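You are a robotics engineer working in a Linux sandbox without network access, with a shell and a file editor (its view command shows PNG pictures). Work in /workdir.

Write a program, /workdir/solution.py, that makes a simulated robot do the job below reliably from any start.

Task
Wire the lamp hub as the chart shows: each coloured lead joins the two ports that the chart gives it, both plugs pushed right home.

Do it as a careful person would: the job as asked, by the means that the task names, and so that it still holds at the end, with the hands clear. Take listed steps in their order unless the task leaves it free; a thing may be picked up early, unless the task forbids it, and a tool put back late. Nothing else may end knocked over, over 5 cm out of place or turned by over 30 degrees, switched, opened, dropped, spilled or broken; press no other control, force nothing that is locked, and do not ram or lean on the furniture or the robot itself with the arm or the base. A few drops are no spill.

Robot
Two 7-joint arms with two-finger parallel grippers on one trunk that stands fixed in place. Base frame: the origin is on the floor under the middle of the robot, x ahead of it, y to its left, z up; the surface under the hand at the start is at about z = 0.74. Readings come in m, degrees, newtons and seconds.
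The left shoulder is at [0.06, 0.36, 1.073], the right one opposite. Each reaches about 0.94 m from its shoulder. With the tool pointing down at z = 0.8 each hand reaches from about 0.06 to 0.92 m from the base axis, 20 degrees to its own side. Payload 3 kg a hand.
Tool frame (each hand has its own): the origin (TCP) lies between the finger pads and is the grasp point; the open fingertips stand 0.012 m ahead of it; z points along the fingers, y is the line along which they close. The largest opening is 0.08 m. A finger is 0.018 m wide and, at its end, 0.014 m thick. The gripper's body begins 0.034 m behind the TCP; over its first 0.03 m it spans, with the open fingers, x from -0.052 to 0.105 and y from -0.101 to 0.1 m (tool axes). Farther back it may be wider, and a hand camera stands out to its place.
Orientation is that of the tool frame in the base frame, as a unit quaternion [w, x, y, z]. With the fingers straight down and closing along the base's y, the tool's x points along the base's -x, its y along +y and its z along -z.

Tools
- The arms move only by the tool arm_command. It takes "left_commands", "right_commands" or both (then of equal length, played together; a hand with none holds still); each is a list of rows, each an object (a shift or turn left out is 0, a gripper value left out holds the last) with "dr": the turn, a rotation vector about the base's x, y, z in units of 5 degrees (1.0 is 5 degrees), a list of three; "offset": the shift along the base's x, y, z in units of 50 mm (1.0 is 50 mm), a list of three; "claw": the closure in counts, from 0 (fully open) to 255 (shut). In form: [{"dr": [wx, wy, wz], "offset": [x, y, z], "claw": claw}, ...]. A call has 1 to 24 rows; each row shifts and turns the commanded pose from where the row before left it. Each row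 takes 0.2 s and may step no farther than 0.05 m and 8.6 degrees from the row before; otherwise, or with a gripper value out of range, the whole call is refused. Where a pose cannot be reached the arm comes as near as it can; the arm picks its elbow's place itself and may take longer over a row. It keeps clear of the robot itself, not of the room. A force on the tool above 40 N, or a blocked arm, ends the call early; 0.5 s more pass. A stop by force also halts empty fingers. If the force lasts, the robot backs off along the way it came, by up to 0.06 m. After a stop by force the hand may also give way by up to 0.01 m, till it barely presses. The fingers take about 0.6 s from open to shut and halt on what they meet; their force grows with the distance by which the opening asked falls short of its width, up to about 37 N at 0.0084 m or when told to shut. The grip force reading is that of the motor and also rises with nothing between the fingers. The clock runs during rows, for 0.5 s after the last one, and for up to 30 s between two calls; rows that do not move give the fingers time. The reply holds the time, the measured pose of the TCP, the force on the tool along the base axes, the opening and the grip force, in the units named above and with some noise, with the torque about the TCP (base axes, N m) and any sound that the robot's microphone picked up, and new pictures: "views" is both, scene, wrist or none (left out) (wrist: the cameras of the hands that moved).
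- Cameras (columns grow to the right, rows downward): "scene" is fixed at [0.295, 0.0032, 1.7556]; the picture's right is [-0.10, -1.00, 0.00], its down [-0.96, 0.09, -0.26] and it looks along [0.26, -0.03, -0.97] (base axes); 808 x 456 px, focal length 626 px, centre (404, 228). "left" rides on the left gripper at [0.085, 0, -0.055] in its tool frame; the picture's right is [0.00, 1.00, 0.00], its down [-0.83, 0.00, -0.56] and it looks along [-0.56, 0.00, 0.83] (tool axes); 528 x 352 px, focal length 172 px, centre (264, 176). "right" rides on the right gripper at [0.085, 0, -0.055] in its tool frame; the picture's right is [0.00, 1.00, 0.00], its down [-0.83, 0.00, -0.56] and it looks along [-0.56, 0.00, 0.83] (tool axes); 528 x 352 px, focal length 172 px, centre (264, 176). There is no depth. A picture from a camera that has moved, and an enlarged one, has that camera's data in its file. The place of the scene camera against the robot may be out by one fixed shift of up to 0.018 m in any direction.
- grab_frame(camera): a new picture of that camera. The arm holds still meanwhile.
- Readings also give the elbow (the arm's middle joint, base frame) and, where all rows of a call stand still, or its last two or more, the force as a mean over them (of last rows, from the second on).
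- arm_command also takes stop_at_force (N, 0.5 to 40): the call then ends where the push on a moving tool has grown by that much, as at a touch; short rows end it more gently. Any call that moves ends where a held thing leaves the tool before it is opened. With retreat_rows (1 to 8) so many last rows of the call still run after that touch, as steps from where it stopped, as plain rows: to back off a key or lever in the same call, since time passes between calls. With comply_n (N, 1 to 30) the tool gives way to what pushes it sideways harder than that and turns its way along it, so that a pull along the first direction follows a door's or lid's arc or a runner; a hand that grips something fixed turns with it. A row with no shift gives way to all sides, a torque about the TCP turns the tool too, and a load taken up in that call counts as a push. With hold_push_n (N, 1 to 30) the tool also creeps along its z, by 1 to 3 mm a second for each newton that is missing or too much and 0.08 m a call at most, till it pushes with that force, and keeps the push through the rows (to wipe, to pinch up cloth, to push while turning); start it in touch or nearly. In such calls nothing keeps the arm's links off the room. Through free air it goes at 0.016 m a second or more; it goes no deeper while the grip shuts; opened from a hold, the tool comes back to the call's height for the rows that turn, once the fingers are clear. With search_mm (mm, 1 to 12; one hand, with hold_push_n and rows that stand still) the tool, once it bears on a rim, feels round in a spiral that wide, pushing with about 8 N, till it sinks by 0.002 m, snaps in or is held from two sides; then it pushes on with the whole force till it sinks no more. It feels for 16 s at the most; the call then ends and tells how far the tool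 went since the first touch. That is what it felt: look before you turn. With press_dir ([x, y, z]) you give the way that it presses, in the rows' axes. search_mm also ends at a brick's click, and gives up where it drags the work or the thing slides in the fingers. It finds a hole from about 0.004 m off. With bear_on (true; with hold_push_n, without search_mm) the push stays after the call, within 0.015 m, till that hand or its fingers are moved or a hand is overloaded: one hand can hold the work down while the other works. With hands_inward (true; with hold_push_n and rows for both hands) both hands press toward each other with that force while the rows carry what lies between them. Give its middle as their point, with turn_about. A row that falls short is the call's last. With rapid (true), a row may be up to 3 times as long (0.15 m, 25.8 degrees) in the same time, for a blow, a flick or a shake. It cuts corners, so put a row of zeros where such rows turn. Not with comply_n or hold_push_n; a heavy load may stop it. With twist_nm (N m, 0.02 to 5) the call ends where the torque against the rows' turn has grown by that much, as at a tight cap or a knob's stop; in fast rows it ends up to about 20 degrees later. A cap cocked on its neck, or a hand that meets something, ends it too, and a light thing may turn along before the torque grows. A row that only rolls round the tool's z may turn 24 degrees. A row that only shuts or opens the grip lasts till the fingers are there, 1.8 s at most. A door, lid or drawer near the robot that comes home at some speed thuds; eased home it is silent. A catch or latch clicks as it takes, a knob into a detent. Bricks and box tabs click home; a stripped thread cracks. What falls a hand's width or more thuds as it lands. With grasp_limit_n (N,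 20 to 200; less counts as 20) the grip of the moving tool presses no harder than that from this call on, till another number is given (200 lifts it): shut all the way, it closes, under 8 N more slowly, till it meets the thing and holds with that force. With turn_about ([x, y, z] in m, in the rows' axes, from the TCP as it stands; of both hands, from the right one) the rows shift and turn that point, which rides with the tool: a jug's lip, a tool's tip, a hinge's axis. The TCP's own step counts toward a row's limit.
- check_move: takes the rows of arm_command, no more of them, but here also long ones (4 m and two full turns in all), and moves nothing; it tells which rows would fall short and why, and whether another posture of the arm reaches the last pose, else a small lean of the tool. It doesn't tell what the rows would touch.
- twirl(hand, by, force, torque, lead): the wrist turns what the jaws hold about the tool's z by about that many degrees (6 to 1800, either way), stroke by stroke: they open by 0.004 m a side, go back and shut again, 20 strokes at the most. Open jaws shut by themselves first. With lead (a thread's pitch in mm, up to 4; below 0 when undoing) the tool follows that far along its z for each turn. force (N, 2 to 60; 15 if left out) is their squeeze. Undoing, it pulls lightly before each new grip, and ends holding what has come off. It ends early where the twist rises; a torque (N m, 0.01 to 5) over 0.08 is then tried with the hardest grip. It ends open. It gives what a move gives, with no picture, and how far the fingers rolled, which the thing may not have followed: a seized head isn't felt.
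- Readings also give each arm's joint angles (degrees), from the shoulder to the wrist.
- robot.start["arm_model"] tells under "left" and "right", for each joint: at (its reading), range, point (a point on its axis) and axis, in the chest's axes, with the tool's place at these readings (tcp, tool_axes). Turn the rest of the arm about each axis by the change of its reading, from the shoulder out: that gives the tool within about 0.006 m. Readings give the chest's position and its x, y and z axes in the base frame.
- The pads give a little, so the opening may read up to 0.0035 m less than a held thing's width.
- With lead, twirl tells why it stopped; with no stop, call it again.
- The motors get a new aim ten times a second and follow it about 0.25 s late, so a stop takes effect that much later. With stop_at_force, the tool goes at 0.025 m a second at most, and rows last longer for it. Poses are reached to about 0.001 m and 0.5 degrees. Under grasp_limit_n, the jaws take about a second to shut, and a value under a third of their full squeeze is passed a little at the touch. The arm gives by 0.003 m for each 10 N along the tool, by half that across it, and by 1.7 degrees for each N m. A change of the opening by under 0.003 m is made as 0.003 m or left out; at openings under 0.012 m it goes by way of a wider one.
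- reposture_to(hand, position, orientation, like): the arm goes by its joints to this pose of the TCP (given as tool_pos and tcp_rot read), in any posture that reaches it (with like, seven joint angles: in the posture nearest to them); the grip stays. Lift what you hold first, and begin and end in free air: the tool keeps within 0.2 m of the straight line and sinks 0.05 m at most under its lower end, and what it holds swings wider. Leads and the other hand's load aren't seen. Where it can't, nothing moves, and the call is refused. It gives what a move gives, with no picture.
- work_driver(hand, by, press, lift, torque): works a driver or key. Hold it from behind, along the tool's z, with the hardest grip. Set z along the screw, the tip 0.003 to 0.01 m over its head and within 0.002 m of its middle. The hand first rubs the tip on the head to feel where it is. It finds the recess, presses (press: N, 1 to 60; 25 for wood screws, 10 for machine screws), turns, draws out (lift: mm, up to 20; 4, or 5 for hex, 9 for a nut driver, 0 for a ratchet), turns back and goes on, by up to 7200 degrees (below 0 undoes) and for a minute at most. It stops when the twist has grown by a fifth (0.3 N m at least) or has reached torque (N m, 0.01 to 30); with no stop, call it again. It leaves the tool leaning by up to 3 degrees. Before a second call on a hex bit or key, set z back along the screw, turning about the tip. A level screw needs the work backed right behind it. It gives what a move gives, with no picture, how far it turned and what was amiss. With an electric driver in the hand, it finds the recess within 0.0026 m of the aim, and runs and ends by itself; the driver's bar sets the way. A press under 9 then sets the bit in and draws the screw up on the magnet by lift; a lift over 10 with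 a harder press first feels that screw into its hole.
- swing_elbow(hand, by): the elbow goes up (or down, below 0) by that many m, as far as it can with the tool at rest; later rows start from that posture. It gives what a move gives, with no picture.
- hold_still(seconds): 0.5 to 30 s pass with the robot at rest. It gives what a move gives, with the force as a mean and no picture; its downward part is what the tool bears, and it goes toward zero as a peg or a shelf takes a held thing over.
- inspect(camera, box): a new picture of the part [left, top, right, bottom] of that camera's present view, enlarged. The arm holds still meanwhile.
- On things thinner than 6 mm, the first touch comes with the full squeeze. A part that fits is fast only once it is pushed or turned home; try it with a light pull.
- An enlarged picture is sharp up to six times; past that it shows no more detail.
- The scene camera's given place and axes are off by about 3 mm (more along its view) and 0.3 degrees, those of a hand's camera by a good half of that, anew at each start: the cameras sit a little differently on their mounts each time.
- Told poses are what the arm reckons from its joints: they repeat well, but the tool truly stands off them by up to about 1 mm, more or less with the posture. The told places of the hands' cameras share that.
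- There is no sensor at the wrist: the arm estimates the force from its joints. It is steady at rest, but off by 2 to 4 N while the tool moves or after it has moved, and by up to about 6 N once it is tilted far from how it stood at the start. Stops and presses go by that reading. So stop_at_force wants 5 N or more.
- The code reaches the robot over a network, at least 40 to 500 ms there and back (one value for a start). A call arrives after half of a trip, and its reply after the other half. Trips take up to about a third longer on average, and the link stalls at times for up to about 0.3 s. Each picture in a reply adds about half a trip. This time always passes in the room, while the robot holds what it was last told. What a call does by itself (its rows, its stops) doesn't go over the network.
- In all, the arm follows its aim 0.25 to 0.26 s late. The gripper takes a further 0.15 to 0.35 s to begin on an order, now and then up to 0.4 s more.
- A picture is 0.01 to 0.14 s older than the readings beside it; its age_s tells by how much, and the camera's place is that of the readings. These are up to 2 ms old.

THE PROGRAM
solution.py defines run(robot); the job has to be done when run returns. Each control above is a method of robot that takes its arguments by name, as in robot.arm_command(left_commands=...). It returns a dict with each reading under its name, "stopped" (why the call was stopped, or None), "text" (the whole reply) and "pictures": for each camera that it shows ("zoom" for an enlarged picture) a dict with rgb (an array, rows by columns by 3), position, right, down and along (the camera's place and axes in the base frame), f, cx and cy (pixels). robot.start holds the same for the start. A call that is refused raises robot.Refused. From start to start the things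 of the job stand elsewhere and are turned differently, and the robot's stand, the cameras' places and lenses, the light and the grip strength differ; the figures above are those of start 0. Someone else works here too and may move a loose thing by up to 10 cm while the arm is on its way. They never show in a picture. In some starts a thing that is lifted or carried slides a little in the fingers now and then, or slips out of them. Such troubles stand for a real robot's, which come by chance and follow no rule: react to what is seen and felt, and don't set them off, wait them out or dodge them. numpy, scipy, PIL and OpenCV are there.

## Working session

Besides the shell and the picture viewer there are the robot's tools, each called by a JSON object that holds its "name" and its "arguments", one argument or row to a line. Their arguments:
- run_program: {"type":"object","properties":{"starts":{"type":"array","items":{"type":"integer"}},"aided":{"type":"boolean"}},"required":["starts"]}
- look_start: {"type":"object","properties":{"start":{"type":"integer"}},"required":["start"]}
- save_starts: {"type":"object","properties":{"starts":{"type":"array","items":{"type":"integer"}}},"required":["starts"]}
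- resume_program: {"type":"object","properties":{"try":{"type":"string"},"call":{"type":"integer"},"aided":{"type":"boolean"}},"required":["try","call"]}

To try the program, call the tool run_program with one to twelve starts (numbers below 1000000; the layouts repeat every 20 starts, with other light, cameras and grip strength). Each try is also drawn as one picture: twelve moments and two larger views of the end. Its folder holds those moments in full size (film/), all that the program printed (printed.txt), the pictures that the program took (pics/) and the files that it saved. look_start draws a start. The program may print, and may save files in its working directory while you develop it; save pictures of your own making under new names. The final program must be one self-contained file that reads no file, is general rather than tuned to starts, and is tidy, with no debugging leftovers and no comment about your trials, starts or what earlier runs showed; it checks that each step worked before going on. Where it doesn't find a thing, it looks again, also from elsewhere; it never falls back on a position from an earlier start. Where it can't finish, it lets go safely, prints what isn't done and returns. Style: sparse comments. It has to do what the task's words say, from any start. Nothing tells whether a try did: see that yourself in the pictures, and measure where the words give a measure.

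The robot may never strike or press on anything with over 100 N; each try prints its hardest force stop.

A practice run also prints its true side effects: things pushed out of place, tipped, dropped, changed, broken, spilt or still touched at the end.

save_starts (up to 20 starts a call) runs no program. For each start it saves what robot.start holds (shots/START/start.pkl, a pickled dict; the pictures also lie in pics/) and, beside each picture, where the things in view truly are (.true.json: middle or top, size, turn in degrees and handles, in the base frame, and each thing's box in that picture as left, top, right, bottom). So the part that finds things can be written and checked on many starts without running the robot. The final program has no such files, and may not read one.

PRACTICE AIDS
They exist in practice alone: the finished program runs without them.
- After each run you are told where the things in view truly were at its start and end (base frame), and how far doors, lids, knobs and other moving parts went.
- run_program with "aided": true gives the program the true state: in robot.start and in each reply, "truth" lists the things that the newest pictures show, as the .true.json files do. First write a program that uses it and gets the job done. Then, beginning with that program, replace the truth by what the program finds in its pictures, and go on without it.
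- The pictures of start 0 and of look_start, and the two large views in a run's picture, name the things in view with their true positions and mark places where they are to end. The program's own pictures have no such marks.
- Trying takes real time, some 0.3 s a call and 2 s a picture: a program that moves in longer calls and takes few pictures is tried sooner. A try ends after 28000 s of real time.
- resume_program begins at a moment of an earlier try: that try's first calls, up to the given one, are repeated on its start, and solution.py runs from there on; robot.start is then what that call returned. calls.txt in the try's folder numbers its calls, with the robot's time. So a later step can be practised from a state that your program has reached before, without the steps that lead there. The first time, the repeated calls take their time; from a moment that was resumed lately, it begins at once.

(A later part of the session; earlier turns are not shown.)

```bash
cd /workdir && cat dev/pic.py dev/top.py dev/t14.py dev/t9.py dev/lab.py dev/raw.py; ls runs/012_start123 | head -30
```

```text
import sys,glob,json,os,numpy as np
from PIL import Image, ImageDraw
def table(R):
    calls=[int(l.split()[0]) for l in open(R+'/calls.txt') if l.split()[-1]=='inspect']
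    fs=sorted(glob.glob(R+'/pics/*_zoom.png'),key=lambda f:int(os.path.basename(f).split('_')[0]))
    return dict(zip(calls,fs))
def picture(R,call):
    T=table(R); c=max(k for k in T if k<=call); f=T[c]
    j=json.load(open(f[:-4]+'.json')); j['rgb']=np.array(Image.open(f).convert('RGB')); j['call']=c
    return j
if __name__=='__main__':
    R='/workdir/runs/'+sys.argv[1]; cols=int(sys.argv[2]); ims=[]
    for a in sys.argv[3:]:
        if ':' in a: r,a=a.split(':'); R='/workdir/runs/'+r
        p=picture(R,int(a)); im=Image.fromarray(p['rgb']); ImageDraw.Draw(im).text((4,4),str(p['call']),fill=(255,255,0)); ims.append(im)
    w,h=528,352; M=Image.new('RGB',(w*cols,h*((len(ims)+cols-1)//cols)))
    for k,i in enumerate(ims): M.paste(i,((k%cols)*w,(k//cols)*h))
    M.save('/workdir/v/a.png')
# top-down mosaics of the overviews: RUN:call ...  (nearest state at or after call)
import sys,pickle,glob,re,numpy as np,cv2,time
sys.path.insert(0,'/workdir/dev'); from pic import *
G={'log':lambda *a:None}; exec(''.join(open(f).read() for f in sorted(glob.glob('/workdir/src/*.py'))),G); globals().update(G)
rows=[]
for a in sys.argv[2:]:
    if ':' in a: R,a=a.split(':'); R=glob.glob('/workdir/runs/'+R)[0]
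    k=min(glob.glob(R+'/k*_state.pkl'),key=lambda k:abs(int(k[-14:-10])-int(a))); c=int(k[-14:-10]); S=pickle.load(open(k,'rb')); hub=Hub(S['hub']); fl=S['floor']
    T=sorted(t for t in table(R) if t<=c)[-2:]
    vs=[View(picture(R,cc)) for cc in T]
    us,ds=np.arange(0.41,-0.41,-0.0016),np.arange(-0.03,0.37,0.0016)
    P=hub.points(us,ds,[fl+0.004]).reshape(len(us),len(ds),3).transpose(1,0,2)
    ims=[cv2.remap(v.rgb,*np.moveaxis(v.project(P).astype(np.float32),-1,0),cv2.INTER_LINEAR) for v in vs]
    im=np.where((us>0)[None,:,None],ims[0],ims[1]).astype(np.uint8).copy()
    cv2.putText(im,'%s:%d'%(R[-3:],c),(3,245),0,0.45,(255,255,0))
    rows.append(im)
n=int(sys.argv[1])
while len(rows)%n: rows.append(rows[0]*0)
Image.fromarray(np.concatenate([np.concatenate(rows[i:i+n],1) for i in range(0,len(rows),n)])).save('/workdir/v/a.png')
# room cost maps + plan at given state files: RUN:call:colour ...
import sys,pickle,glob,re,numpy as np,cv2,time
sys.path.insert(0,'/workdir/dev'); from pic import *
G={'log':lambda *a:None}; exec(''.join(open(f).read() for f in sorted(glob.glob('/workdir/src/*.py'))),G); globals().update(G)
rows=[]
for a in sys.argv[1:]:
    R,c,colour=a.split(':'); R='/workdir/runs/'+R
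    k=min(glob.glob(R+'/k*_state.pkl'),key=lambda k:abs(int(k[-14:-10])-int(c))); c=int(k[-14:-10]); S=pickle.load(open(k,'rb')); hub=Hub(S['hub']); fl=S['floor']
    T=sorted(t for t in table(R) if t<=c)[-2:]
    vs=[View(picture(R,cc)) for cc in T]
    for v,g in zip(vs,S['grey']):
        v.hide(v.eye+[0.085,0,-0.055]+grid([-0.01,0.01],[-0.027,0.027],[-0.013,0.034]))
        v.hide(hub.points(hub.places[[0, -1]] + [0.04, -0.04], [0.009, -0.06], fl + np.array([0, BOX_HEIGHT])))
        v.classify(g,0.33)
    room=Room(hub,vs,fl,COLOURS.index(colour))
    us,ds=np.arange(0.42,-0.42,-0.001),np.arange(0,0.34,0.001)
    P=hub.points(us,ds,[fl]).reshape(len(us),len(ds),3).transpose(1,0,2)
    ims=[cv2.remap(v.rgb,*np.moveaxis(v.project(P).astype(np.float32),-1,0),cv2.INTER_LINEAR) for v in vs]
    im=np.where((us>0)[None,:,None],ims[0],ims[1]).astype(np.uint8).copy()
    for p,co in zip(*room.spots()):
        x,y=int((0.42-hub.u(p))*1000),int(hub.d(p)*1000); cv2.circle(im,(x,y),3,(0,0,0),-1); cv2.putText(im,'%.1f'%co,(x-12,y+16),0,0.36,(255,255,0))
    rows.append(im)
if len(rows)%2: rows.append(rows[0]*0)
Image.fromarray(np.concatenate([np.concatenate(rows[i:i+2],1) for i in range(0,len(rows),2)])).save('/workdir/v/a.png')
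# offline: planner on saved pictures, moved to every layout
import sys; sys.path.insert(0,'/workdir/dev')
from lab import *
import time, collections
R='/workdir/runs/008_start31'; G=greys(R)
places=np.array([0.2958,0.2558,0.2158,0.1457,0.1058,0.0657,0.0257,-0.0142,-0.0542,-0.0943,-0.1642,-0.2043,-0.2694,-0.3095])
hub0=Hub(np.c_[np.full(14,0.7267),0.0529+places,np.full(14,0.784)])
takes=['purple','yellow','orange','yellow','blue','purple','green','orange','white','red','blue','green','red','white']
lying=dict(blue=(350,302),orange=(240,192),green=(130,82),red=(20,-28),yellow=(-90,-138),white=(-200,-248),purple=(-310,-358))
LAY=[(0.628, -0.062), (0.679, 0.02), (0.579, 0.077), (0.576, -0.077), (0.63, 0.079), (0.579, -0.034), (0.677, 0.086), (0.684, -0.011), (0.675, 0.017), (0.576, 0.118), (0.584, -0.063), (0.726, 0.052), (0.726, -0.03), (0.628, 0.016), (0.579, 0.104), (0.632, 0.101), (0.683, 0.038), (0.685, 0.037), (0.579, -0.069), (0.585, 0.005)]
class A(Arm):
    def __init__(s,side): s.side=side; s.sign=1 if side=='left' else -1; s.shoulder=np.array([0.06,0.36*s.sign,0]); s.troubles=[]
arms=[A('left'),A('right')]
for call,colour in ((48,'yellow'),(201,'red'),(453,'green'),(589,'orange'),(864,'blue'),(969,'purple')):
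    vs=[View(picture(R,c)).classify(g,0.35) for c,g in zip(last(R,call,2),G)]
    room=Room(hub0,vs,0.75,COLOURS.index(colour)); base=room.points.copy(); plans=collections.defaultdict(list)
    for k,(x,y) in enumerate(LAY):
        shift=np.array([x-0.7267,y-0.0529,0]); hub=Hub(hub0.ports+shift); room.points=base+shift
        ports=[k for k,c in enumerate(takes) if c==colour]
        ends=[hub.point(u/1e3,0.062,0.755) for u in lying[colour]]; out=[]; c0=None
        while ports and len(out)<9:
            c,e,a,tg=rank_moves(hub,arms,ends,ports,room)[0]; c0=c0 or c
            u=round(hub.u(ends[e])*1e3)
            if np.isscalar(tg): ports.remove(tg); ends=[ends[1-e],hub.ports[tg]]; out.append('%d%s>P%d'%(u,a.side[0],hub.places[tg]*1e3))
            else: ends[e]=tg; out.append('%d%s>(%d,%d)'%(u,a.side[0],hub.u(tg)*1e3,hub.d(tg)*1e3))
        plans[' '.join(out)].append('%d:%.0f'%(k,c0))
    for p,v in plans.items(): print(colour,p,'|',*v)
import sys,re; sys.path.insert(0,'/workdir/dev')
from pic import picture,table
from PIL import Image
import glob
exec(''.join(open(f).read() for f in sorted(glob.glob('/workdir/src/[123]*.py'))))
def log(*a): print(*a)
np.set_printoptions(precision=4,suppress=True,linewidth=200)
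PAL=np.array([[255,0,0],[255,140,0],[255,255,0],[0,200,0],[0,80,255],[170,0,255],[255,255,255],[60,0,60],[0,0,0]],np.uint8)
def greys(R):
    return [mat_grey(View(picture(R,c)),0.75) for c in sorted(table(R))[:2]]
def last(R,call,n):
    return [c for c in sorted(table(R)) if c<=call][-n:]
def mont(ims,cols,out='/workdir/v/a.png'):
    ims=list(ims)+[np.zeros_like(ims[0])]*(-len(ims)%cols)
    Image.fromarray(np.vstack([np.hstack(ims[i:i+cols]) for i in range(0,len(ims),cols)])).save(out)
if __name__=='__main__':
    R='/workdir/runs/'+sys.argv[1]; G=greys(R)[sys.argv[2]=='r']; ims=[]
    for c in sys.argv[3:]:
        vs=[View(picture(R,k)).classify(G,0.16) for k in last(R,int(c),3)]
        ims+=[v.rgb.astype(np.uint8) for v in vs]+[PAL[v.labels] for v in vs]
    mont(ims,3)
# raw log lines of a run between two calls, shortened: python dev/raw.py RUN from to
import sys,re
lo,hi=int(sys.argv[2]),int(sys.argv[3])
for l in open('/workdir/runs/'+sys.argv[1]+'/log.txt'):
    m=re.match(r'\[(\d+) (\d+)\] (.*)',l)
    if m and lo<=int(m[1])<=hi:
        x=re.sub(r'\s+',' ',m[3]).replace("'stop_at_force': ",'f').replace('[ ','[').replace(' ]',']').replace('0.0','.0').replace('[0.','[.').replace(' 0.',' .')
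        x=re.sub(r'\["stopped in row (\d+).*as much as was asked.*',r'row\1',x)
        x=re.sub(r'(\.\d{4})\d+',r'\1',x)
        print(m[1],x[:190])
calls.txt
film
film.png
k0049_state.pkl
k0072_held.pkl
k0094_state.pkl
k0117_held.pkl
k0144_state.pkl
k0167_held.pkl
k0188_state.pkl
k0211_held.pkl
k0228_state.pkl
k0251_held.pkl
k0273_state.pkl
k0296_held.pkl
k0315_state.pkl
k0338_held.pkl
k0358_state.pkl
k0381_held.pkl
k0400_state.pkl
k0420_state.pkl
k0443_held.pkl
k0463_state.pkl
k0486_held.pkl
k0504_state.pkl
k0527_held.pkl
k0550_state.pkl
k0573_held.pkl
k0592_state.pkl
k0617_state.pkl
```

```bash
cd /workdir && python dev/sum.py '012_start12[036]'; python dev/sum.py '012_start12[125]' 500;  python dev/sum.py '012_start131' 400
```

```text
===== 012_start120
49 yellow (-137,65,0) L P3 13N g3:0.4
91 yellow (-74,62,-32) L P1 7N g1:-0.6
133 white (-250,61,0) R P13 17N g13:0.5
175 white (-201,59,0) R P8 9N g8:-0.8
217 red (-28,64,0) R P9 miss search 17N g9:-0.5
262 red (20,62,2) R P12 9N g12:-0.1
304 green (81,63,2) R P6 12N g6:0.1
346 green (130,62,-3) R P11 miss search 22N g11:-1.6
392 orange (240,64,4) L P7 cord/32 got-cord
412 orange (253,132,-4) L P7 9N g7:0.1
456 orange (176,66,-8) L P2 firm/6 19N g2:-1.3
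501 blue (350,69,-1) L P4 10N g4:-0.2
543 blue (290,67,16) R P10 miss search 0N g10:0.3
581 purple (-358,67,0) R (-122,218)
606 purple (-305,267,-139) L P5 **no loose purple plug was seen from close by@613
617 purple (-183,222,-100) L P5 barrel/21 got-barrel
644 purple (-292,72,-36) R (-42,210) firm/190
668 purple (13,135,60) L P5 {-0 -0 0 0 5 1.00} 14N g5:0.6
712 purple (-18,162,16) L P0 firm/8 **the purple lead is caught@731
735 purple (-37,190,-133) L P0 firm/30 **the purple lead is caught@753
757 purple (-84,182,152) L P0 **no loose purple plug was seen from close by@764
768 purple (-23,171,27) L P0 firm/7 **the purple lead is caught@787
791 purple (-25,169,24) L P0 firm/36 **the purple lead is caught@810
815 purple (-56,196,120) L P0 firm/60 **the purple lead is caught@833
837 purple (-57,200,122) L P0 firm/72 **the purple lead is caught@857
861 purple (-56,199,121) L P0 firm/75 **the purple lead is caught@880
885 purple (-45,193,-128) L P0 barrel/150 **the purple plug has moved@895 g0:7.0(s0.07) g0:7.5(s0.16) g1:0.3 g2:-0.2 g3:1.6 g4:0.1 g5:1.5 g6:1.3 g7:0.2 g8:-0.5 g9:-0.4 g10:1.0 g11:0.9 g12:1.3 g13:1.2
934 1568s home [1, 2, 3, 4, 5, 6, 7, 8, 9, 10, 11, 12, 13] proud []
938 purple (-28,174,32) L P0 firm/134 **the purple lead is caught@956
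960 purple (-26,174,16) L P0 firm/159 **the purple lead is caught@979
983 purple (-38,198,108) L P0 firm/199 **the purple lead is caught@1001
1005 purple (-28,173,-12) L P0 firm/252 **the purple lead is caught@1023
1027 purple (-43,197,114) L P0 firm/274 **the purple lead is caught@1045
1050 purple (-42,197,116) L P0 firm/275 **the purple lead is caught@1068
1073 purple (-34,174,8) L P0 firm/166 **the purple lead is caught@1091
1095 purple (-35,177,9) L P0 firm/125 **the purple lead is caught@1114
1118 purple (-32,176,12) L P0 firm/212 **the purple lead is caught@1137
1142 purple (-71,124,-6) L P0 barrel/329 got-barrel **the purple lead is caught@1160
1166 purple (-53,199,131) L P0 firm/167 **the purple lead is caught@1184
1189 purple (-56,196,140) L P0 firm/203 **the purple lead is caught@1207
1212 purple (-36,182,28) R (20,192) firm/224 **the purple lead is caught@1231
1236 purple (-40,185,30) R (284,124) firm/244 **the purple lead is caught@1255 g0:7.5(s0.12) g0:6.5(s0.19) g1:1.0 g2:0.1 g3:1.7 g4:1.3 g5:4.1 g6:2.8 g7:1.3 g8:-0.0 g9:0.8 g10:2.1 g11:1.5 g12:2.2 g13:2.6
1291 2127s home [1, 2, 3, 4, 6, 7, 8, 9, 10, 11, 12, 13] proud [5] g5:3.6 34N-NOSNAP g5:-0.4 32N-NOSNAP g5:-1.1
1352 purple (-42,182,24) L P0
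1353 2204s TIME UP  hub at [-0.4    -7.0005 -0.05  ] score 0.96
===== 012_start123
49 yellow (-139,63,-1) L P3 14N g3:-0.2
94 yellow (-74,64,-36) L P1 21N g1:-1.1
144 white (-249,62,4) R P13 14N g13:0.6
188 white (-201,61,0) R P8 9N g8:0.1
228 red (-28,66,0) R P9 18N g9:-0.1
273 red (21,67,-2) R P12 14N g12:0.6
315 green (82,67,1) R P6 14N g6:0.9
358 green (131,66,-1) R P11 9N g11:0.7
400 orange (240,64,0) L P7 cord/32 got-cord
420 orange (251,133,-4) L P7 10N g7:0.1
463 orange (177,67,-9) L P2 13N g2:-0.6
504 blue (349,69,0) L P4 miss search 16N g4:-1.1
550 blue (290,67,15) R P10 miss search 11N g10:-1.0
592 purple (-359,65,1) R (-125,220) **a purple plug was not found@617
621 purple (-300,72,-8) R (7,144) cord/36 got-cord
641 purple (-313,130,-10) R (-1,188)
665 purple (-106,202,-35) L P5 11N g5:0.2
707 purple (162,179,-186) L P0 **no loose purple plug was seen from close by@714
718 purple (37,97,-60) L P0 cord/123 got-cord
738 purple (43,89,-60) L P0 cord/168 **the fingers met something beside the purple plug@750
757 purple (36,78,-56) L P0 cord/199 **the fingers met something beside the purple plug@769
775 purple (33,74,-62) R (291,122) cord/152 **the fingers met something beside the purple plug@787
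794 purple (129,223,168) L P0 **no loose purple plug was seen from close by@801
805 purple (34,71,-55) L P0 cord/80 **the fingers met something beside the purple plug@817
824 purple (117,136,146) L P0 **no loose purple plug was seen from close by@831
835 purple (33,65,-52) L P0 cord/97 got-cord g0:7.0(s0.09) g0:6.0(s0.23) g1:-0.6 g2:-0.0 g3:-1.1 g4:-0.7 g5:0.4 g6:0.4 g7:0.6 g8:0.1 g9:0.1 g10:0.2 g11:0.7 g12:1.1 g13:1.1
888 1535s home [1, 2, 3, 4, 5, 6, 7, 8, 9, 10, 11, 12, 13] proud []
893 purple (33,64,-55) L P0 cord/111 got-cord
914 purple (31,64,-60) L P0 cord/153 got-cord **the fingers did not shut on the purple plug alone@929
934 purple (48,40,-36) L P0 firm/148 **the left hand was stopped: stopped in row 2 (left hand): the f@945
951 purple (114,141,148) L P0 **no loose purple plug was seen from close by@958
962 purple (79,79,-11) L P0 barrel/37 **the fingers met something beside the purple plug@975
977 1679s NOTE hooked [  9.6  -4.2 -21.9]
978 1680s NOTE hooked [  4.5   5.1 -24.5]
979 1680s NOTE hooked [  6.1  -6.  -31.6] !46N@980 <pop@981> **the hub was not found again@984 **the hub was not found again@988 **the hub was not found again@992 **the hub was not found again@996 **the hub was not found again@1000 **the hub was not found again@1004 **the hub was not found again@1008 **the hub was not found again@1012 **the hub was not found again@1016 **the hub was not found again@1020 **the hub was not found again@1024 **the hub was not found again@1028 **the hub was not found again@1032 **the hub was not found again@1036 **the hub was not found again@1040 **the hub was not found again@1044 **the hub was not found again@1048 **the hub was not found again@1052 **the hub was not found again@1056 **the hub was not found again@1060 **the hub was not found again@1064 **the hub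 was not found again@1068 **the hub was not found again@1072 **the hub was not found again@1076 **the hub was not found again@1080 **the hub was not found again@1084 **the hub was not found again@1088 **the hub was not found again@1092 **the hub was not found again@1096 **the hub was not found again@1100 **the hub was not found again@1104 **the hub was not found again@1108 **the hub was not found again@1113 **the hub was not found again@1117 **the hub was not found again@1121 **the hub was not found again@1125 **the hub was not found again@1129 **the hub was not found again@1133 **the hub was not found again@1137 **the hub was not found again@1141
1143 1891s END {'purple'}  hub at [-46.786   36.3833  13.45  ] score 0.20
===== 012_start126
49 yellow (-138,63,0) L P3 16N g3:-0.3
94 yellow (-71,60,-36) L P1 21N g1:-0.2
140 white (-249,63,1) R P13 17N g13:1.0
185 white (-201,62,0) L P8 21N g8:-1.3
233 red (-27,64,1) R P9 10N g9:-0.7
274 red (22,65,1) R P12 10N g12:0.8
313 green (131,63,0) L P6 firm/6 18N g6:0.4
361 green (80,61,20) R P11 10N g11:0.2
404 orange (240,60,2) L P7 cord/32 got-cord
424 orange (255,131,-2) L P7 13N g7:-0.2
469 orange (178,65,-12) L P2 firm/24 {1 1 1 0 0 1.00} 22N g2:-1.1
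518 blue (350,65,0) L P4 17N g4:0.6
562 blue (290,65,13) L (-9,158)
587 blue (-12,153,-60) R P10 {-5 -0 -1 1 -17 1.00} miss search 32N-NOSNAP g10:5.7(s0.27) g10:4.6(s0.39) **the blue plug did not stay in its port@640
645 blue (-155,22,-42) R P10 cord/35 got-cord
666 blue (-164,107,-81) R P10 cord/59 got-cord
682 1109s NOTE hooked [11.  -0.2 -5.5] !41N@684 !41N@684 **the right hand was stopped: stopped in row 4 (right hand): the@684
693 blue (-95,97,-27) R P10 firm/3 23N g10:0.6
743 purple (-281,58,1) R (-249,192) cord/36 got-cord
763 purple (-329,66,3) R (-41,214)
787 purple (-270,128,-22) L P5 firm/16 {2 0 -0 0 8 0.83} miss search 16N g5:0.2
832 purple (-12,236,123) L P0 barrel/21 got-barrel
858 purple (-10,192,37) L P0 20N g0:-0.7 g0:0.2 g1:0.3 g2:-0.3 g3:-0.3 g4:0.6 g5:0.8 g6:0.4 g7:-0.2 g8:-0.8 g9:-0.1 g10:-0.4 g11:-0.1 g12:1.0 g13:1.4
930 1520s home all proud []
931 1524s END set()  hub at [-23.9931  27.3418   5.3   ] score 0.82
===== 012_start121 17N g4:0.1
543 blue (289,67,12) L (20,188)
568 blue (13,184,-34) R P10 {0 0 -0 -0 3 1.00} 17N g10:-0.5
610 purple (-310,78,-4) R (-280,202) cord/31 got-cord
630 purple (-326,132,-9) R (-280,200)
654 purple (-357,75,-2) R (-42,212)
678 purple (-255,184,-31) L P5 firm/4 15N g5:-0.8
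723 purple (-19,173,-95) L P0 !40N@743 20N g0:-1.3 g0:0.1 g1:0.1 g2:0.7 g3:-0.2 g4:0.7 g5:-0.3 g6:0.6 g7:-0.1 g8:0.7 g9:0.3 g10:0.0 g11:-0.1 g12:0.3 g13:0.1
801 1481s home all proud []
802 1484s END set()  hub at [ 0.3    -9.0003 -0.05  ] score 0.95
===== 012_start122 g2:0.3
507 blue (347,66,1) L P4 15N g4:0.7
550 blue (288,66,14) L (20,190)
575 blue (9,183,-41) R P10 {0 0 0 0 3 1.00} miss search 27N g10:-1.2
624 purple (-356,66,-1) R (-124,220) **a purple plug was not found@649
654 purple (-233,223,-100) L P5 **no loose purple plug was seen from close by@661
665 purple (-301,76,-12) L P5 cord/35 got-cord
685 purple (-312,134,-8) L P5 12N g5:-0.0
727 purple (-92,243,159) L P0 firm/6 miss search 21N g0:-0.3 g0:1.0 g1:1.8 g2:1.6 g3:-0.1 g4:0.8 g5:0.5 g6:-0.8 g7:0.3 g8:-0.9 g9:-0.2 g10:-0.3 g11:0.3 g12:0.2 g13:0.2
807 1369s home all proud []
808 1372s END set()  hub at [-0.3005 -6.2995 -0.1   ] score 0.93
===== 012_start125 g2:0.7
507 blue (350,67,0) L P4 19N g4:-0.6
557 blue (290,66,13) R P10 11N g10:-0.4
600 purple (-361,66,-1) R (-123,218) **a purple plug was not found@625
630 purple (-153,221,-106) L P5 barrel/21 got-barrel
656 purple (-117,245,-130) L P5 20N g5:-1.1
703 purple (-288,96,-55) R (-1,188) cord/150 got-cord
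724 purple (-265,170,-88) L P0 {-0 -0 -2 -0 -0 1.00} 16N g0:0.1 g0:0.5 g1:0.6 g2:0.9 g3:0.1 g4:-0.1 g5:-0.4 g6:0.3 g7:0.7 g8:-0.1 g9:0.5 g10:0.2 g11:0.2 g12:-0.1 g13:0.0
799 1486s home all proud []
800 1489s END set()  hub at [ 0.6992 -6.3036 -0.15  ] score 0.96
===== 012_start131 got-cord
409 green (59,146,-54) R P11 {-0 -0 -0 -0 3 1.00} 21N g11:-0.4
452 orange (196,124,-176) L P7 firm/17 **the orange lead is caught@473
477 orange (242,62,32) L P7 cord/36 got-cord
497 orange (237,133,23) L P7 13N g7:0.1
539 orange (186,95,48) L P2 cord/38 got-cord
560 orange (195,130,-158) L P2 cord/80 got-cord
580 orange (191,196,65) L P2 13N g2:-0.2
623 blue (349,67,1) L P4 18N g4:-0.2
671 blue (291,67,24) L (-9,172)
696 blue (-11,165,-53) R P10 {0 0 -0 -0 4 0.94} 18N g10:-1.2
738 purple (-314,69,-4) R (-279,200) cord/30 got-cord
758 purple (-329,125,-11) R (-279,200)
782 purple (-360,68,-2) R (-41,204)
806 purple (-256,179,-36) L P5 firm/7 9N g5:-0.6
848 purple (-30,178,-103) L P0 miss search 19N g0:-0.3 g0:0.4 g1:-0.1 g2:0.3 g3:0.6 g4:0.1 g5:-0.3 g6:-0.7 g7:0.5 g8:0.1 g9:-0.6 g10:0.1 g11:0.5 g12:-0.0 g13:-0.3
923 1603s home all proud []
924 1607s END set()  hub at [ 0.0003 -7.3     0.05  ] score 0.96
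```

```bash
cd /workdir && python dev/top.py 3 012_start120:581 606 644 012_start122:624 665 727 012_start121:610 678 723 012_start123:592 665 718 012_start124:600 660 700
```

```text
(no output)
```

View /workdir/v/a.png

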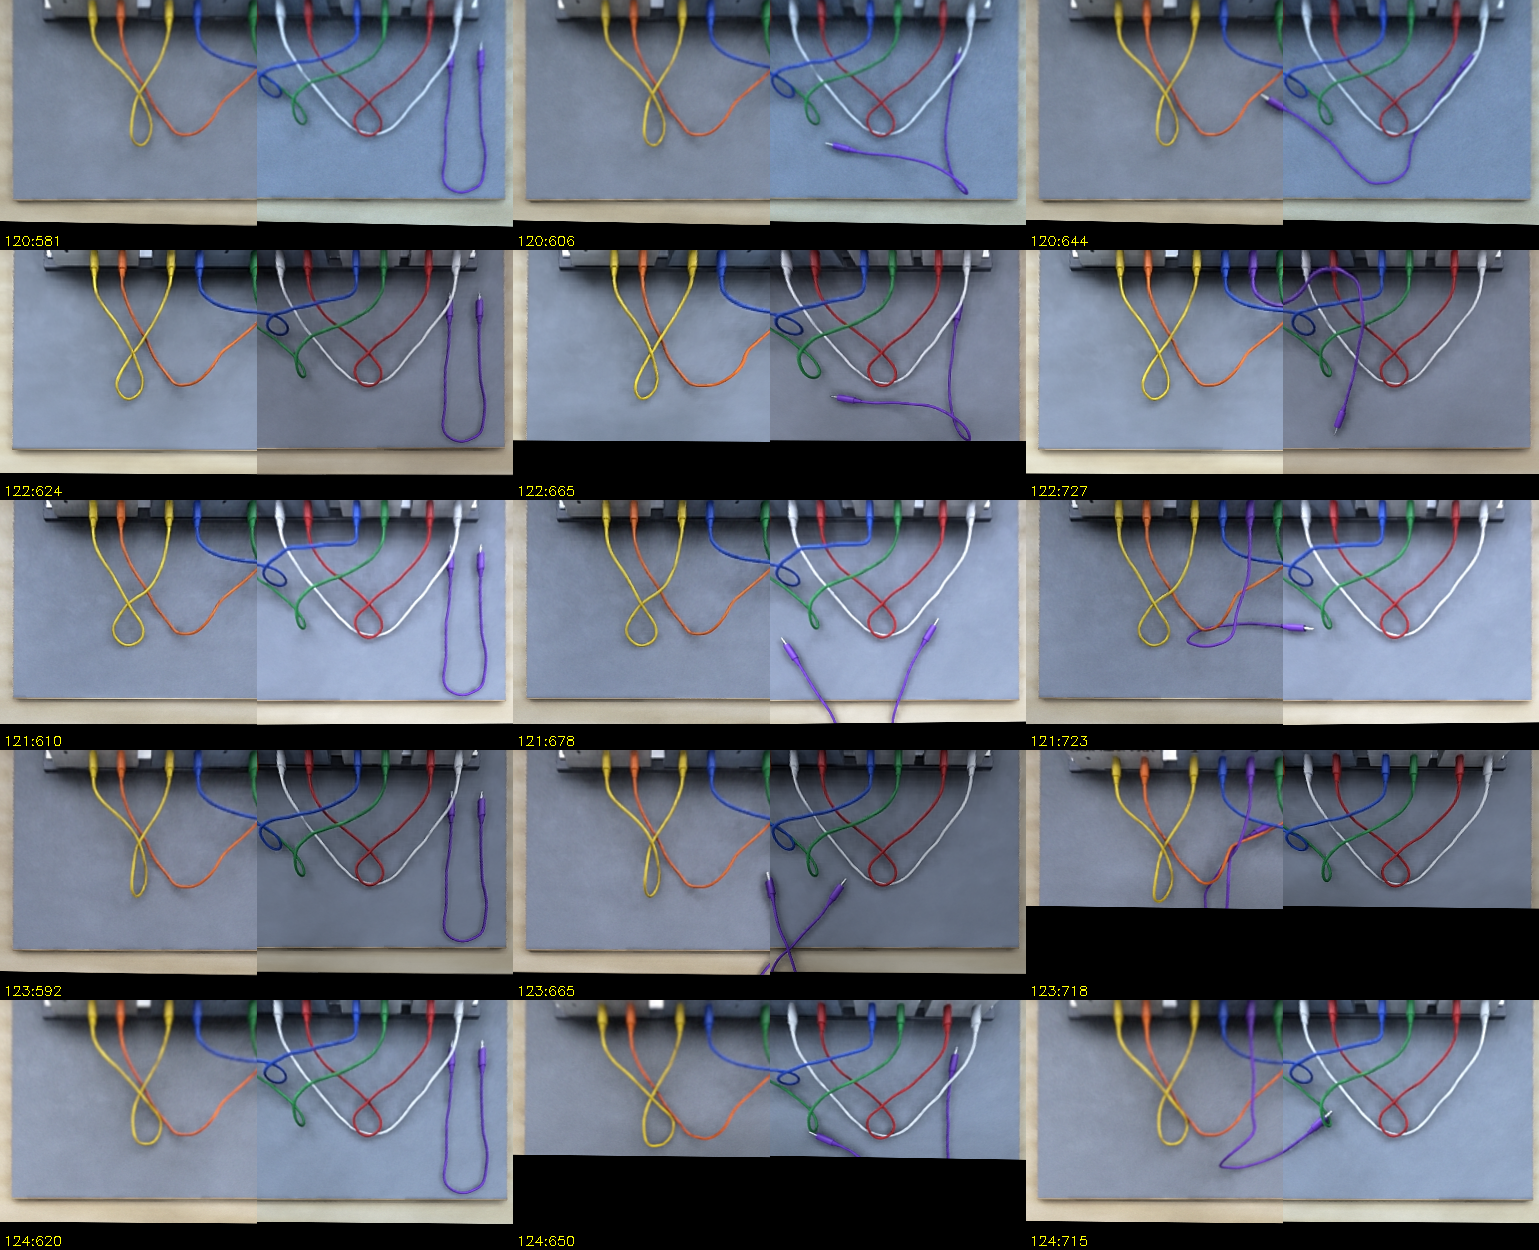

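```bash
cd /workdir && for r in 120 122 125 123 131; do echo == $r; grep -n 'loose \(purple\|orange\)' runs/012_start$r/log.txt | cut -d: -f2- | sed -n 3,12p; done; python dev/pic.py 012_start120 2 605 606 616 617 012_start125:629 630
```

```text
== 120
[392 649] loose orange [((0.96), 192, 67, 0), ((0.84), 240, 64, 4), ((0.76), 240, 62, -2), ((0.72), 190, 52, -10), ((0.6), 249, 48, -112)]
[412 678] loose orange [((0.97), 253, 132, -4), ((0.96), 192, 68, 0), ((0.63), 192, 61, 3), ((0.59), 193, 305, 132), ((0.56), 222, 301, -142)]
[456 750] loose orange [((0.91), 176, 66, -8), ((0.8), 175, 63, -9), ((0.65), 181, 83, 159), ((0.61), -35, 25, -16), ((0.59), 178, 86, -180)]
[581 969] loose purple [((0.96), -358, 67, 0), ((0.68), -311, 78, 0)]
[606 1021] loose purple [((0.97), -117, 206, 76), ((0.87), -305, 267, -139), ((0.85), -118, 207, 77)]
[613 1032] SETBACK no loose purple plug was seen from close by
[617 1039] loose purple [((0.98), -183, 222, -100), ((0.95), -115, 206, 77), ((0.71), -128, 211, -100), ((0.67), -298, 75, -10), ((0.57), -108, 207, 84)]
[644 1095] loose purple [((0.97), 12, 134, 60), ((0.97), 12, 137, 60), ((0.86), -292, 72, -36)]
[668 1144] loose purple [((0.97), -40, 209, 37), ((0.97), -40, 210, 36), ((0.97), 13, 135, 60), ((0.97), 13, 137, 63), ((0.74), -126, 179, -44)]
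[712 1212] loose purple [((0.86), -18, 162, 16), ((0.78), -17, 162, 16), ((0.69), 50, 25, 16), ((0.69), -28, 185, -140), ((0.69), -29, 187, -143)]
== 122
[399 660] loose orange [((0.96), 190, 65, 0), ((0.87), 238, 64, 0), ((0.71), 237, 66, 5), ((0.59), 186, 142, -172), ((0.58), 189, 55, -15)]
[420 692] loose orange [((0.97), 252, 133, -3), ((0.96), 190, 66, 0), ((0.63), 188, 139, -178), ((0.6), 178, 295, -52), ((0.56), 192, 107, 8)]
[464 768] loose orange [((0.94), 174, 67, -13), ((0.92), 174, 66, -13), ((0.65), 182, 87, 156), ((0.63), 188, 126, -4), ((0.55), -37, 29, -11)]
[624 1044] loose purple [((0.96), -356, 66, -1), ((0.72), -308, 73, -1)]
[649 1099] loose purple [((0.97), -122, 209, 82), ((0.73), -133, 214, -94), ((0.48), -109, 211, 90)]
[654 1106] loose purple [((0.98), -233, 223, -100), ((0.97), -121, 209, 81), ((0.82), -298, 71, -12), ((0.69), -131, 214, -88), ((0.53), -113, 212, 88)]
[661 1117] SETBACK no loose purple plug was seen from close by
[665 1125] loose purple [((0.98), -125, 208, 80), ((0.8), -301, 76, -12)]
[685 1163] loose purple [((0.97), -118, 218, 66), ((0.97), -312, 134, -8), ((0.75), -120, 223, 64)]
[727 1242] loose purple [((0.97), -92, 243, 159), ((0.97), -92, 240, 160), ((0.74), 49, 24, 20), ((0.74), -91, 20, -40), ((0.62), -117, 20, 20)]
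== 125
[403 734] loose orange [((0.96), 192, 65, 0), ((0.88), 240, 65, 0), ((0.73), 241, 63, 0), ((0.73), 195, 61, 0), ((0.62), 190, 95, -172)]
[424 770] loose orange [((0.97), 251, 134, -2), ((0.96), 191, 65, 0), ((0.7), 193, 53, -12), ((0.63), 175, 293, -48), ((0.59), 189, 97, -172)]
[462 858] loose orange [((0.94), 175, 65, -9), ((0.85), 177, 64, -12), ((0.62), 8, 23, -4), ((0.62), 177, 83, -181), ((0.61), 183, 83, 156)]
[600 1103] loose purple [((0.96), -361, 66, -1), ((0.73), -313, 72, -3)]
[625 1160] loose purple [((0.96), -119, 211, 79), ((0.71), -133, 213, -96), ((0.6), -113, 210, 80)]
[630 1169] loose purple [((0.93), -119, 212, 76), ((0.76), -153, 221, -106), ((0.68), -120, 211, 80)]
[656 1232] loose purple [((0.97), -5, 174, 64), ((0.96), -8, 175, 62), ((0.65), -117, 245, -130)]
[703 1310] loose purple [((0.95), -288, 96, -55), ((0.71), -182, 146, -76), ((0.66), 96, 24, 16), ((0.62), 50, 23, 12), ((0.57), -146, 157, -61)]
[724 1350] loose purple [((0.97), -265, 170, -88), ((0.72), -147, 185, -86), ((0.58), 48, 22, 10), ((0.57), 95, 24, 12), ((0.55), 11, 117, 8)]
== 123
[400 677] loose orange [((0.96), 192, 67, 0), ((0.84), 192, 59, -4), ((0.83), 240, 64, 0), ((0.74), 189, 133, -178), ((0.68), 237, 61, 8)]
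[420 710] loose orange [((0.97), 251, 133, -4), ((0.96), 192, 67, 0), ((0.77), 191, 129, -180), ((0.77), 191, 60, -2), ((0.59), 193, 111, 12)]
[463 785] loose orange [((0.96), 177, 67, -9), ((0.8), 174, 64, -16), ((0.68), 180, 87, -188), ((0.64), 182, 85, 153), ((0.57), 191, 132, 167)]
[592 1027] loose purple [((0.96), -359, 65, 1), ((0.79), -311, 65, 0)]
[617 1083] loose purple [((0.97), -120, 208, 80), ((0.74), -135, 215, -95), ((0.63), -115, 212, 80)]
[621 1089] loose purple [((0.98), -120, 209, 80), ((0.81), -300, 72, -8), ((0.67), -123, 215, 76)]
[641 1124] loose purple [((0.97), -118, 217, 67), ((0.97), -313, 130, -10), ((0.73), -131, 226, -103), ((0.48), -107, 218, 75)]
[665 1180] loose purple [((0.97), -106, 202, -35), ((0.97), -2, 188, 12), ((0.97), 0, 192, 12), ((0.96), -107, 198, -32), ((0.55), -94, 216, 133)]
[707 1255] loose purple [((0.75), 162, 179, -186), ((0.73), 27, 89, -68), ((0.64), 51, 33, -4), ((0.62), 82, 126, 145), ((0.56), 95, 28, -8)]
[714 1266] SETBACK no loose purple plug was seen from close by
== 131
[452 764] loose orange [((0.96), 191, 65, 0), ((0.76), 196, 124, -176), ((0.59), 239, 55, -5), ((0.56), 197, 52, -4), ((0.55), 218, 274, 106)]
[477 816] loose orange [((0.96), 242, 62, 32), ((0.93), 194, 82, 31), ((0.89), 209, 122, -164), ((0.87), 210, 81, -10), ((0.83), 235, 66, 28)]
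[497 849] loose orange [((0.97), 237, 133, 23), ((0.95), 193, 87, 44), ((0.94), 182, 145, 45), ((0.88), 209, 86, 4), ((0.72), 98, 271, 160)]
[539 923] loose orange [((0.94), 186, 95, 48), ((0.83), 201, 98, 12), ((0.69), 195, 125, 60), ((0.61), 88, 185, 34), ((0.6), 154, 117, -122)]
[560 959] loose orange [((0.87), 195, 130, -158), ((0.85), 136, 220, 76), ((0.78), 207, 108, 36), ((0.69), 145, 121, -8), ((0.55), -4, 220, 165)]
[580 993] loose orange [((0.96), 191, 196, 65), ((0.57), -41, 22, -12), ((0.54), 12, 21, 6), ((0.52), 66, 175, 10), ((0.51), 118, 229, -108)]
[738 1270] loose purple [((0.96), -362, 63, 1), ((0.83), -314, 69, -4)]
[758 1304] loose purple [((0.97), -329, 125, -11), ((0.96), -361, 67, -1)]
[782 1346] loose purple [((0.97), -278, 197, 1), ((0.96), -360, 68, -2), ((0.88), -357, 326, -112)]
[806 1398] loose purple [((0.97), -34, 204, 30), ((0.97), -37, 205, 29), ((0.97), -256, 179, -36), ((0.72), -84, 292, -152)]
```

View /workdir/v/a.png

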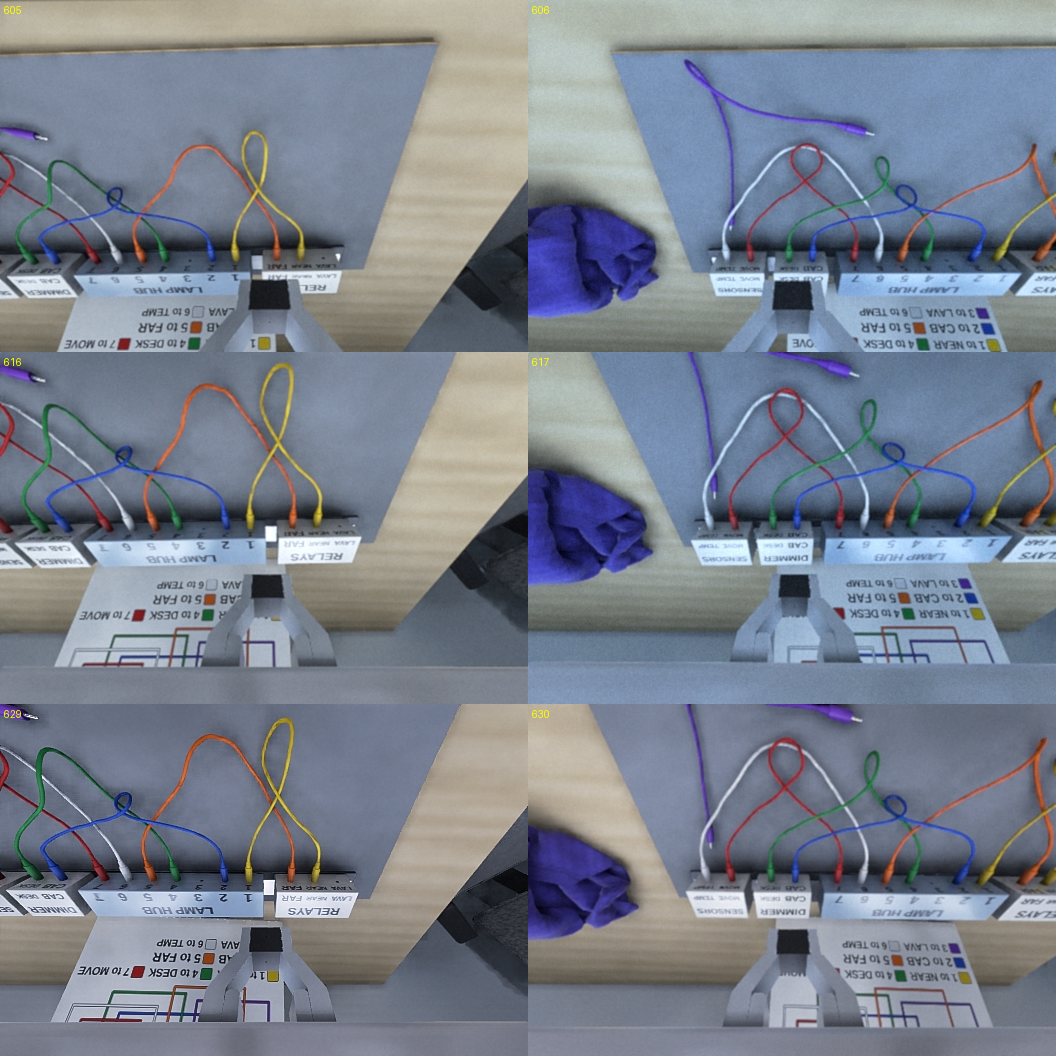

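```bash
cd /workdir && python dev/raw.py 012_start126 587 692 | grep -v '^[0-9]* > \(left\|right\) at' | cut -c1-220 | head -90; python dev/pic.py 012_start126 3 590 592 594 599 610 636
```

```text
587 hub at [.2984 -5.3992 .15] score .97
587 loose blue [((0.97), -12, 153, -60), ((0.94), -12, 150, -44), ((0.62), 138, 199, -165), ((0.62), 145, 168, 24), ((0.54), 96, 29, -6)]
587 MOVE blue (-12, 153, -60) right port 10 cost 1.3
588  > left at [.4201 .5503 1.0001] F [-1.6 .1 -0.7] w .0 
589  > right at [.5306 .1496 .8499] F [. -1.6 .] w .0 
591  > right at [.5322 .0492 .8501] F [-0.4 1.7 .] w .0 
593  > right at [.5865 .1004 .8509] F [-1.8 -0.6 1.] w .0 
594 study blue rough [.5307 .0747 .7562 -60. .] fit [.5306 .0714 .7591 -47.8342 -17.9313]
594 grasp Grasp(position=([.5293, .0728, .7652]), yaw=(-47.8342), pitch=(.0), opening=(.021), kind='firm') cost .0 cord 14 d .153
595  > right at [.5292 .0722 .8453] F [.7 -0.1 .6] w .0 
596  > right {f10} at [.5296 .0727 .815] F [-1.1 .8 -0.1] w .0 
597 last look [.6044 1.5458 .0092 -0.2563 .0152] share 1.00
598  > right {f9} at [.5286 .073 .7787] F [-0.2 -0.2 .8] w .0 
599  > right at [.5285 .0731 .7789] F [-0.1 -0.2 .9] w .021 
600  > right {f10} at [.5287 .0739 .765] F [1.2 -1.1 -0.2] w .021 
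601  > right at [.5288 .0739 .7651] F [1.4 -1.1 -0.2] w .0101 
601 gripped .0101 Load(colour='blue', middle=([-.0024, .0012, .0059]), axis=([-0.952 , -.0102, .3061]), kind='firm') z -.0001
602  > right {f8} at [.5081 .0956 .8502] F [-0.5 1.3 -0.4] w .0101 
603  > right {f8} at [.5963 -.0784 .8512] F [-0.2 1.1 .5] w .0101 
604  > right {f8} at [.6321 -.0779 .8163] F [.1 .8 2.5] w .0101 
605  > left at [.7039 .1954 .8639] F [-1.1 .5 -0.7] w .014 
606  > left at [.7033 .1957 .8377] F [.8 -0.5 -0.1] w .014 
607  > left {f7} at [.7038 .1951 .8291] F [1.6 -0.6 1.3] w .014 STOP row8
608  > left {'hold_push_n': 25, 'press_dir': [0, 0, -1], 'bear_on': True} at [.7039 .1949 .8289] F [-5.2 .8 24.2] w .014 
608 holding at .1056 [.7039 .1949 .8289] [-5.2 .8 24.2]
609  > right {f12} at [.6419 -.0775 .7912] F [1.2 -1. 2.1] w .0101 
610 in hand [-4.7072 -0.1657 -0.7731 .7002 -17.1108] share 1.00 SLID w .0101
611  > right {f12} at [.645 -.0778 .7918] F [1.3 -0.6 .1] w .0101 
612  > right {f8} at [.6511 -.0767 .7927] F [1.7 -1.5 -0.2] w .0101 STOP row4
612 entered gap 18.6 force [1.7 -1.5 -0.2] 
613  > right {'hold_push_n': 10, 'search_mm': 4, 'press_dir': [.9998, .0186, -.0]} at [.6597 -.073 .7916] F [-4.2 -1.2 -1.4] w .0098 ['the right tool went since the first touch: [.0083, .0042, -
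613 searched gap 9.9 force [-4.2 -1.2 -1.4] 
614  > right at [.6597 -.0731 .7916] F [-7.5 -1.4 -1.] w .0098 
615  > right at [.6607 -.073 .7908] F [-8.9 -0.7 -1.2] w .0098 
616  > right at [.6611 -.0728 .7905] F [-11.2 -2.3 -1.9] w .0098 
617  > right at [.6617 -.0731 .7897] F [-11.3 -0.4 -2.] w .0098 
618  > right at [.6633 -.073 .7887] F [-13. -1. -2.2] w .0102 
619  > right at [.6637 -.0732 .7884] F [-12.3 -0.2 -2.2] w .0102 
620  > right at [.6654 -.073 .7873] F [-11.8 -1.5 -3.4] w .0102 
621  > right at [.667 -.0732 .7867] F [-10.7 -0.5 -3.8] w .0103 
622  > right at [.6683 -.0733 .7862] F [-9.8 -0.4 -3.4] w .0103 
623  > right at [.6694 -.0734 .7858] F [-9.3 -0.4 -3.] w .0102 
624  > right at [.6711 -.0734 .7859] F [-9.3 .6 -2.2] w .0103 
625  > right at [.6724 -.0734 .7857] F [-8. .5 -1.9] w .0103 
626  > right at [.6724 -.0734 .7857] F [-14.1 -2.3 1.4] w .0102 
627  > right at [.6725 -.0734 .7857] F [-15.4 -1.6 -0.6] w .0102 
628  > right at [.6726 -.0734 .7857] F [-18.4 -1.8 .2] w .0102 
629  > right at [.6726 -.0734 .7857] F [-20.7 -1.8 .6] w .0102 
630  > right at [.6727 -.0734 .7858] F [-23.3 -1.8 1.2] w .0102 
631  > right at [.6728 -.0734 .7858] F [-25.1 -1.5 .8] w .0102 
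632  > right at [.6729 -.0734 .7859] F [-32.2 -3.5 4.3] w .0102 
632 push right 10 9.9/8,-1,-1 8.9/9,-1,-1 8.5/11,-2,-2 7.9/11,-0,-2 6.3/13,-1,-2 5.9/12,-0,-2 4.2/12,-2,-3 2.6/11,-0,-4 1.3/10,-0,-3 .2/9,-0,-3 -1.5/9,1,-2 -2.8/8,0,-2 -2.8/14,-2,1 -2.8/15,-2,-1
633  > right at [.6729 -.0739 .7866] F [-4. 2.2 -1.] w .0103 
634  > right at [.6729 -.0743 .7866] F [2.6 .8 .9] w .0203 
635  > right at [.6756 -.0752 .8465] F [.5 .1 .5] w .0203 
636  > right at [.7249 -.0735 .8514] F [-0.3 1.2 1.7] w .0203 
637 seated right 10 blue gap 5.70 aside 3.39 score .27 share .10 
638  > right at [.7253 -0.114 .8508] F [-0.3 1.3 1.8] w .0203 
639 seated right 10 blue gap 4.61 aside .90 score .39 share .17 
640  > left at [.7035 .1963 .8647] F [. -0.3 -0.2] w .014 
640 SETBACK the blue plug did not stay in its port
641  > left at [.6002 .2572 .9709] F [-0.9 .3 -0.3] w .0 
642  > right at [.61 -.081 .9705] F [.7 1. 2.1] w .0 
643 unwound right [34. 18. -8. 110. 3. 52. 25.] [29. 17. -2. 111. 1. 52. 26.] [.0007 .0004 -.0008]
645 hub at [-0.2943 -7.3013 .25] score .68
645 loose blue [((0.82), -155, 22, -42), ((0.78), -159, 23, -36), ((0.67), -39, 107, 98), ((0.64), -18, 112, 92), ((0.58), 97, 31, 20)]
645 MOVE blue (-155, 22, -42) right port 10 cost 2.6
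646  > left at [.4215 .5483 1.0014] F [-1.1 .9 -1.6] w .0 
647  > right at [.661 .0036 .8514] F [.5 -1.3 .5] w .0 
649  > right at [.6622 -.096 .8502] F [.4 -0.9 -0.4] w .0 
651  > right at [.7164 -.0458 .8509] F [-0.3 -2. 1.4] w .0 
652 study blue rough [.667 -.066 .7562 -42. .] fit [.6645 -.0706 .7581 -38.6306 9.4064]
652 grasp Grasp(position=([.6332, -.0478, .7656]), yaw=(-21.1235), pitch=(15.0), opening=(.0189), kind='cord') cost 34.8 cord 14 d .024
653  > right at [.6336 -.0471 .8453] F [1.1 -1.3 .7] w .0 
654  > right {f10} at [.6337 -.048 .8162] F [-1.4 -2.1 1.5] w .0 
655  > right {f9} at [.6325 -.049 .7795] F [.4 -0.4 -0.2] w .0 
656  > right at [.6325 -.0491 .7794] F [.3 -0.4 -0.2] w .019 
657  > right {f10} at [.6325 -.0486 .7656] F [-2. .1 .7] w .019 
658  > right at [.6324 -.0486 .7657] F [-2. .2 .6] w .0026 
658 gripped .0026 Load(colour='blue', middle=([-.0345, -.0089, .017]), axis=([-0.9518, -0.2942, .0863]), kind='cord') z .0001
658 drag [-104.1392 17.7938 -0.]
659  > right {f8} at [.5482 -.0345 .7712] F [.1 -0.2 1.5] w .0026 STOP row11
660  > right at [.5482 -.0348 .7712] F [-0.1 -0.4 1.5] w .0194 
661  > right at [.5485 -.0348 .8447] F [1.9 -1.2 -0.8] w .0196 
662  > right at [.5087 -0.1144 1.0011] F [-3.2 .7 -0.1] w .0 
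663 unwound right [44. -2. -15. 131. -0. 50. 28.] [44. -1. -15. 131. -1. 50. 29.] [-.0004 .0001 .0001]
664  > left at [.5011 .2855 1.0008] F [. .5 .8] w .0 
666 hub at [.3033 -6.6989 .2] score .97
666 loose blue [((0.93), -164, 107, -81), ((0.84), -166, 110, -83), ((0.75), -10, 121, 44), ((0.62), 142, 20, 16), ((0.56), -98, 139, -73)]
666 MOVE blue (-164, 107, -81) right port 10 cost 2.7
```

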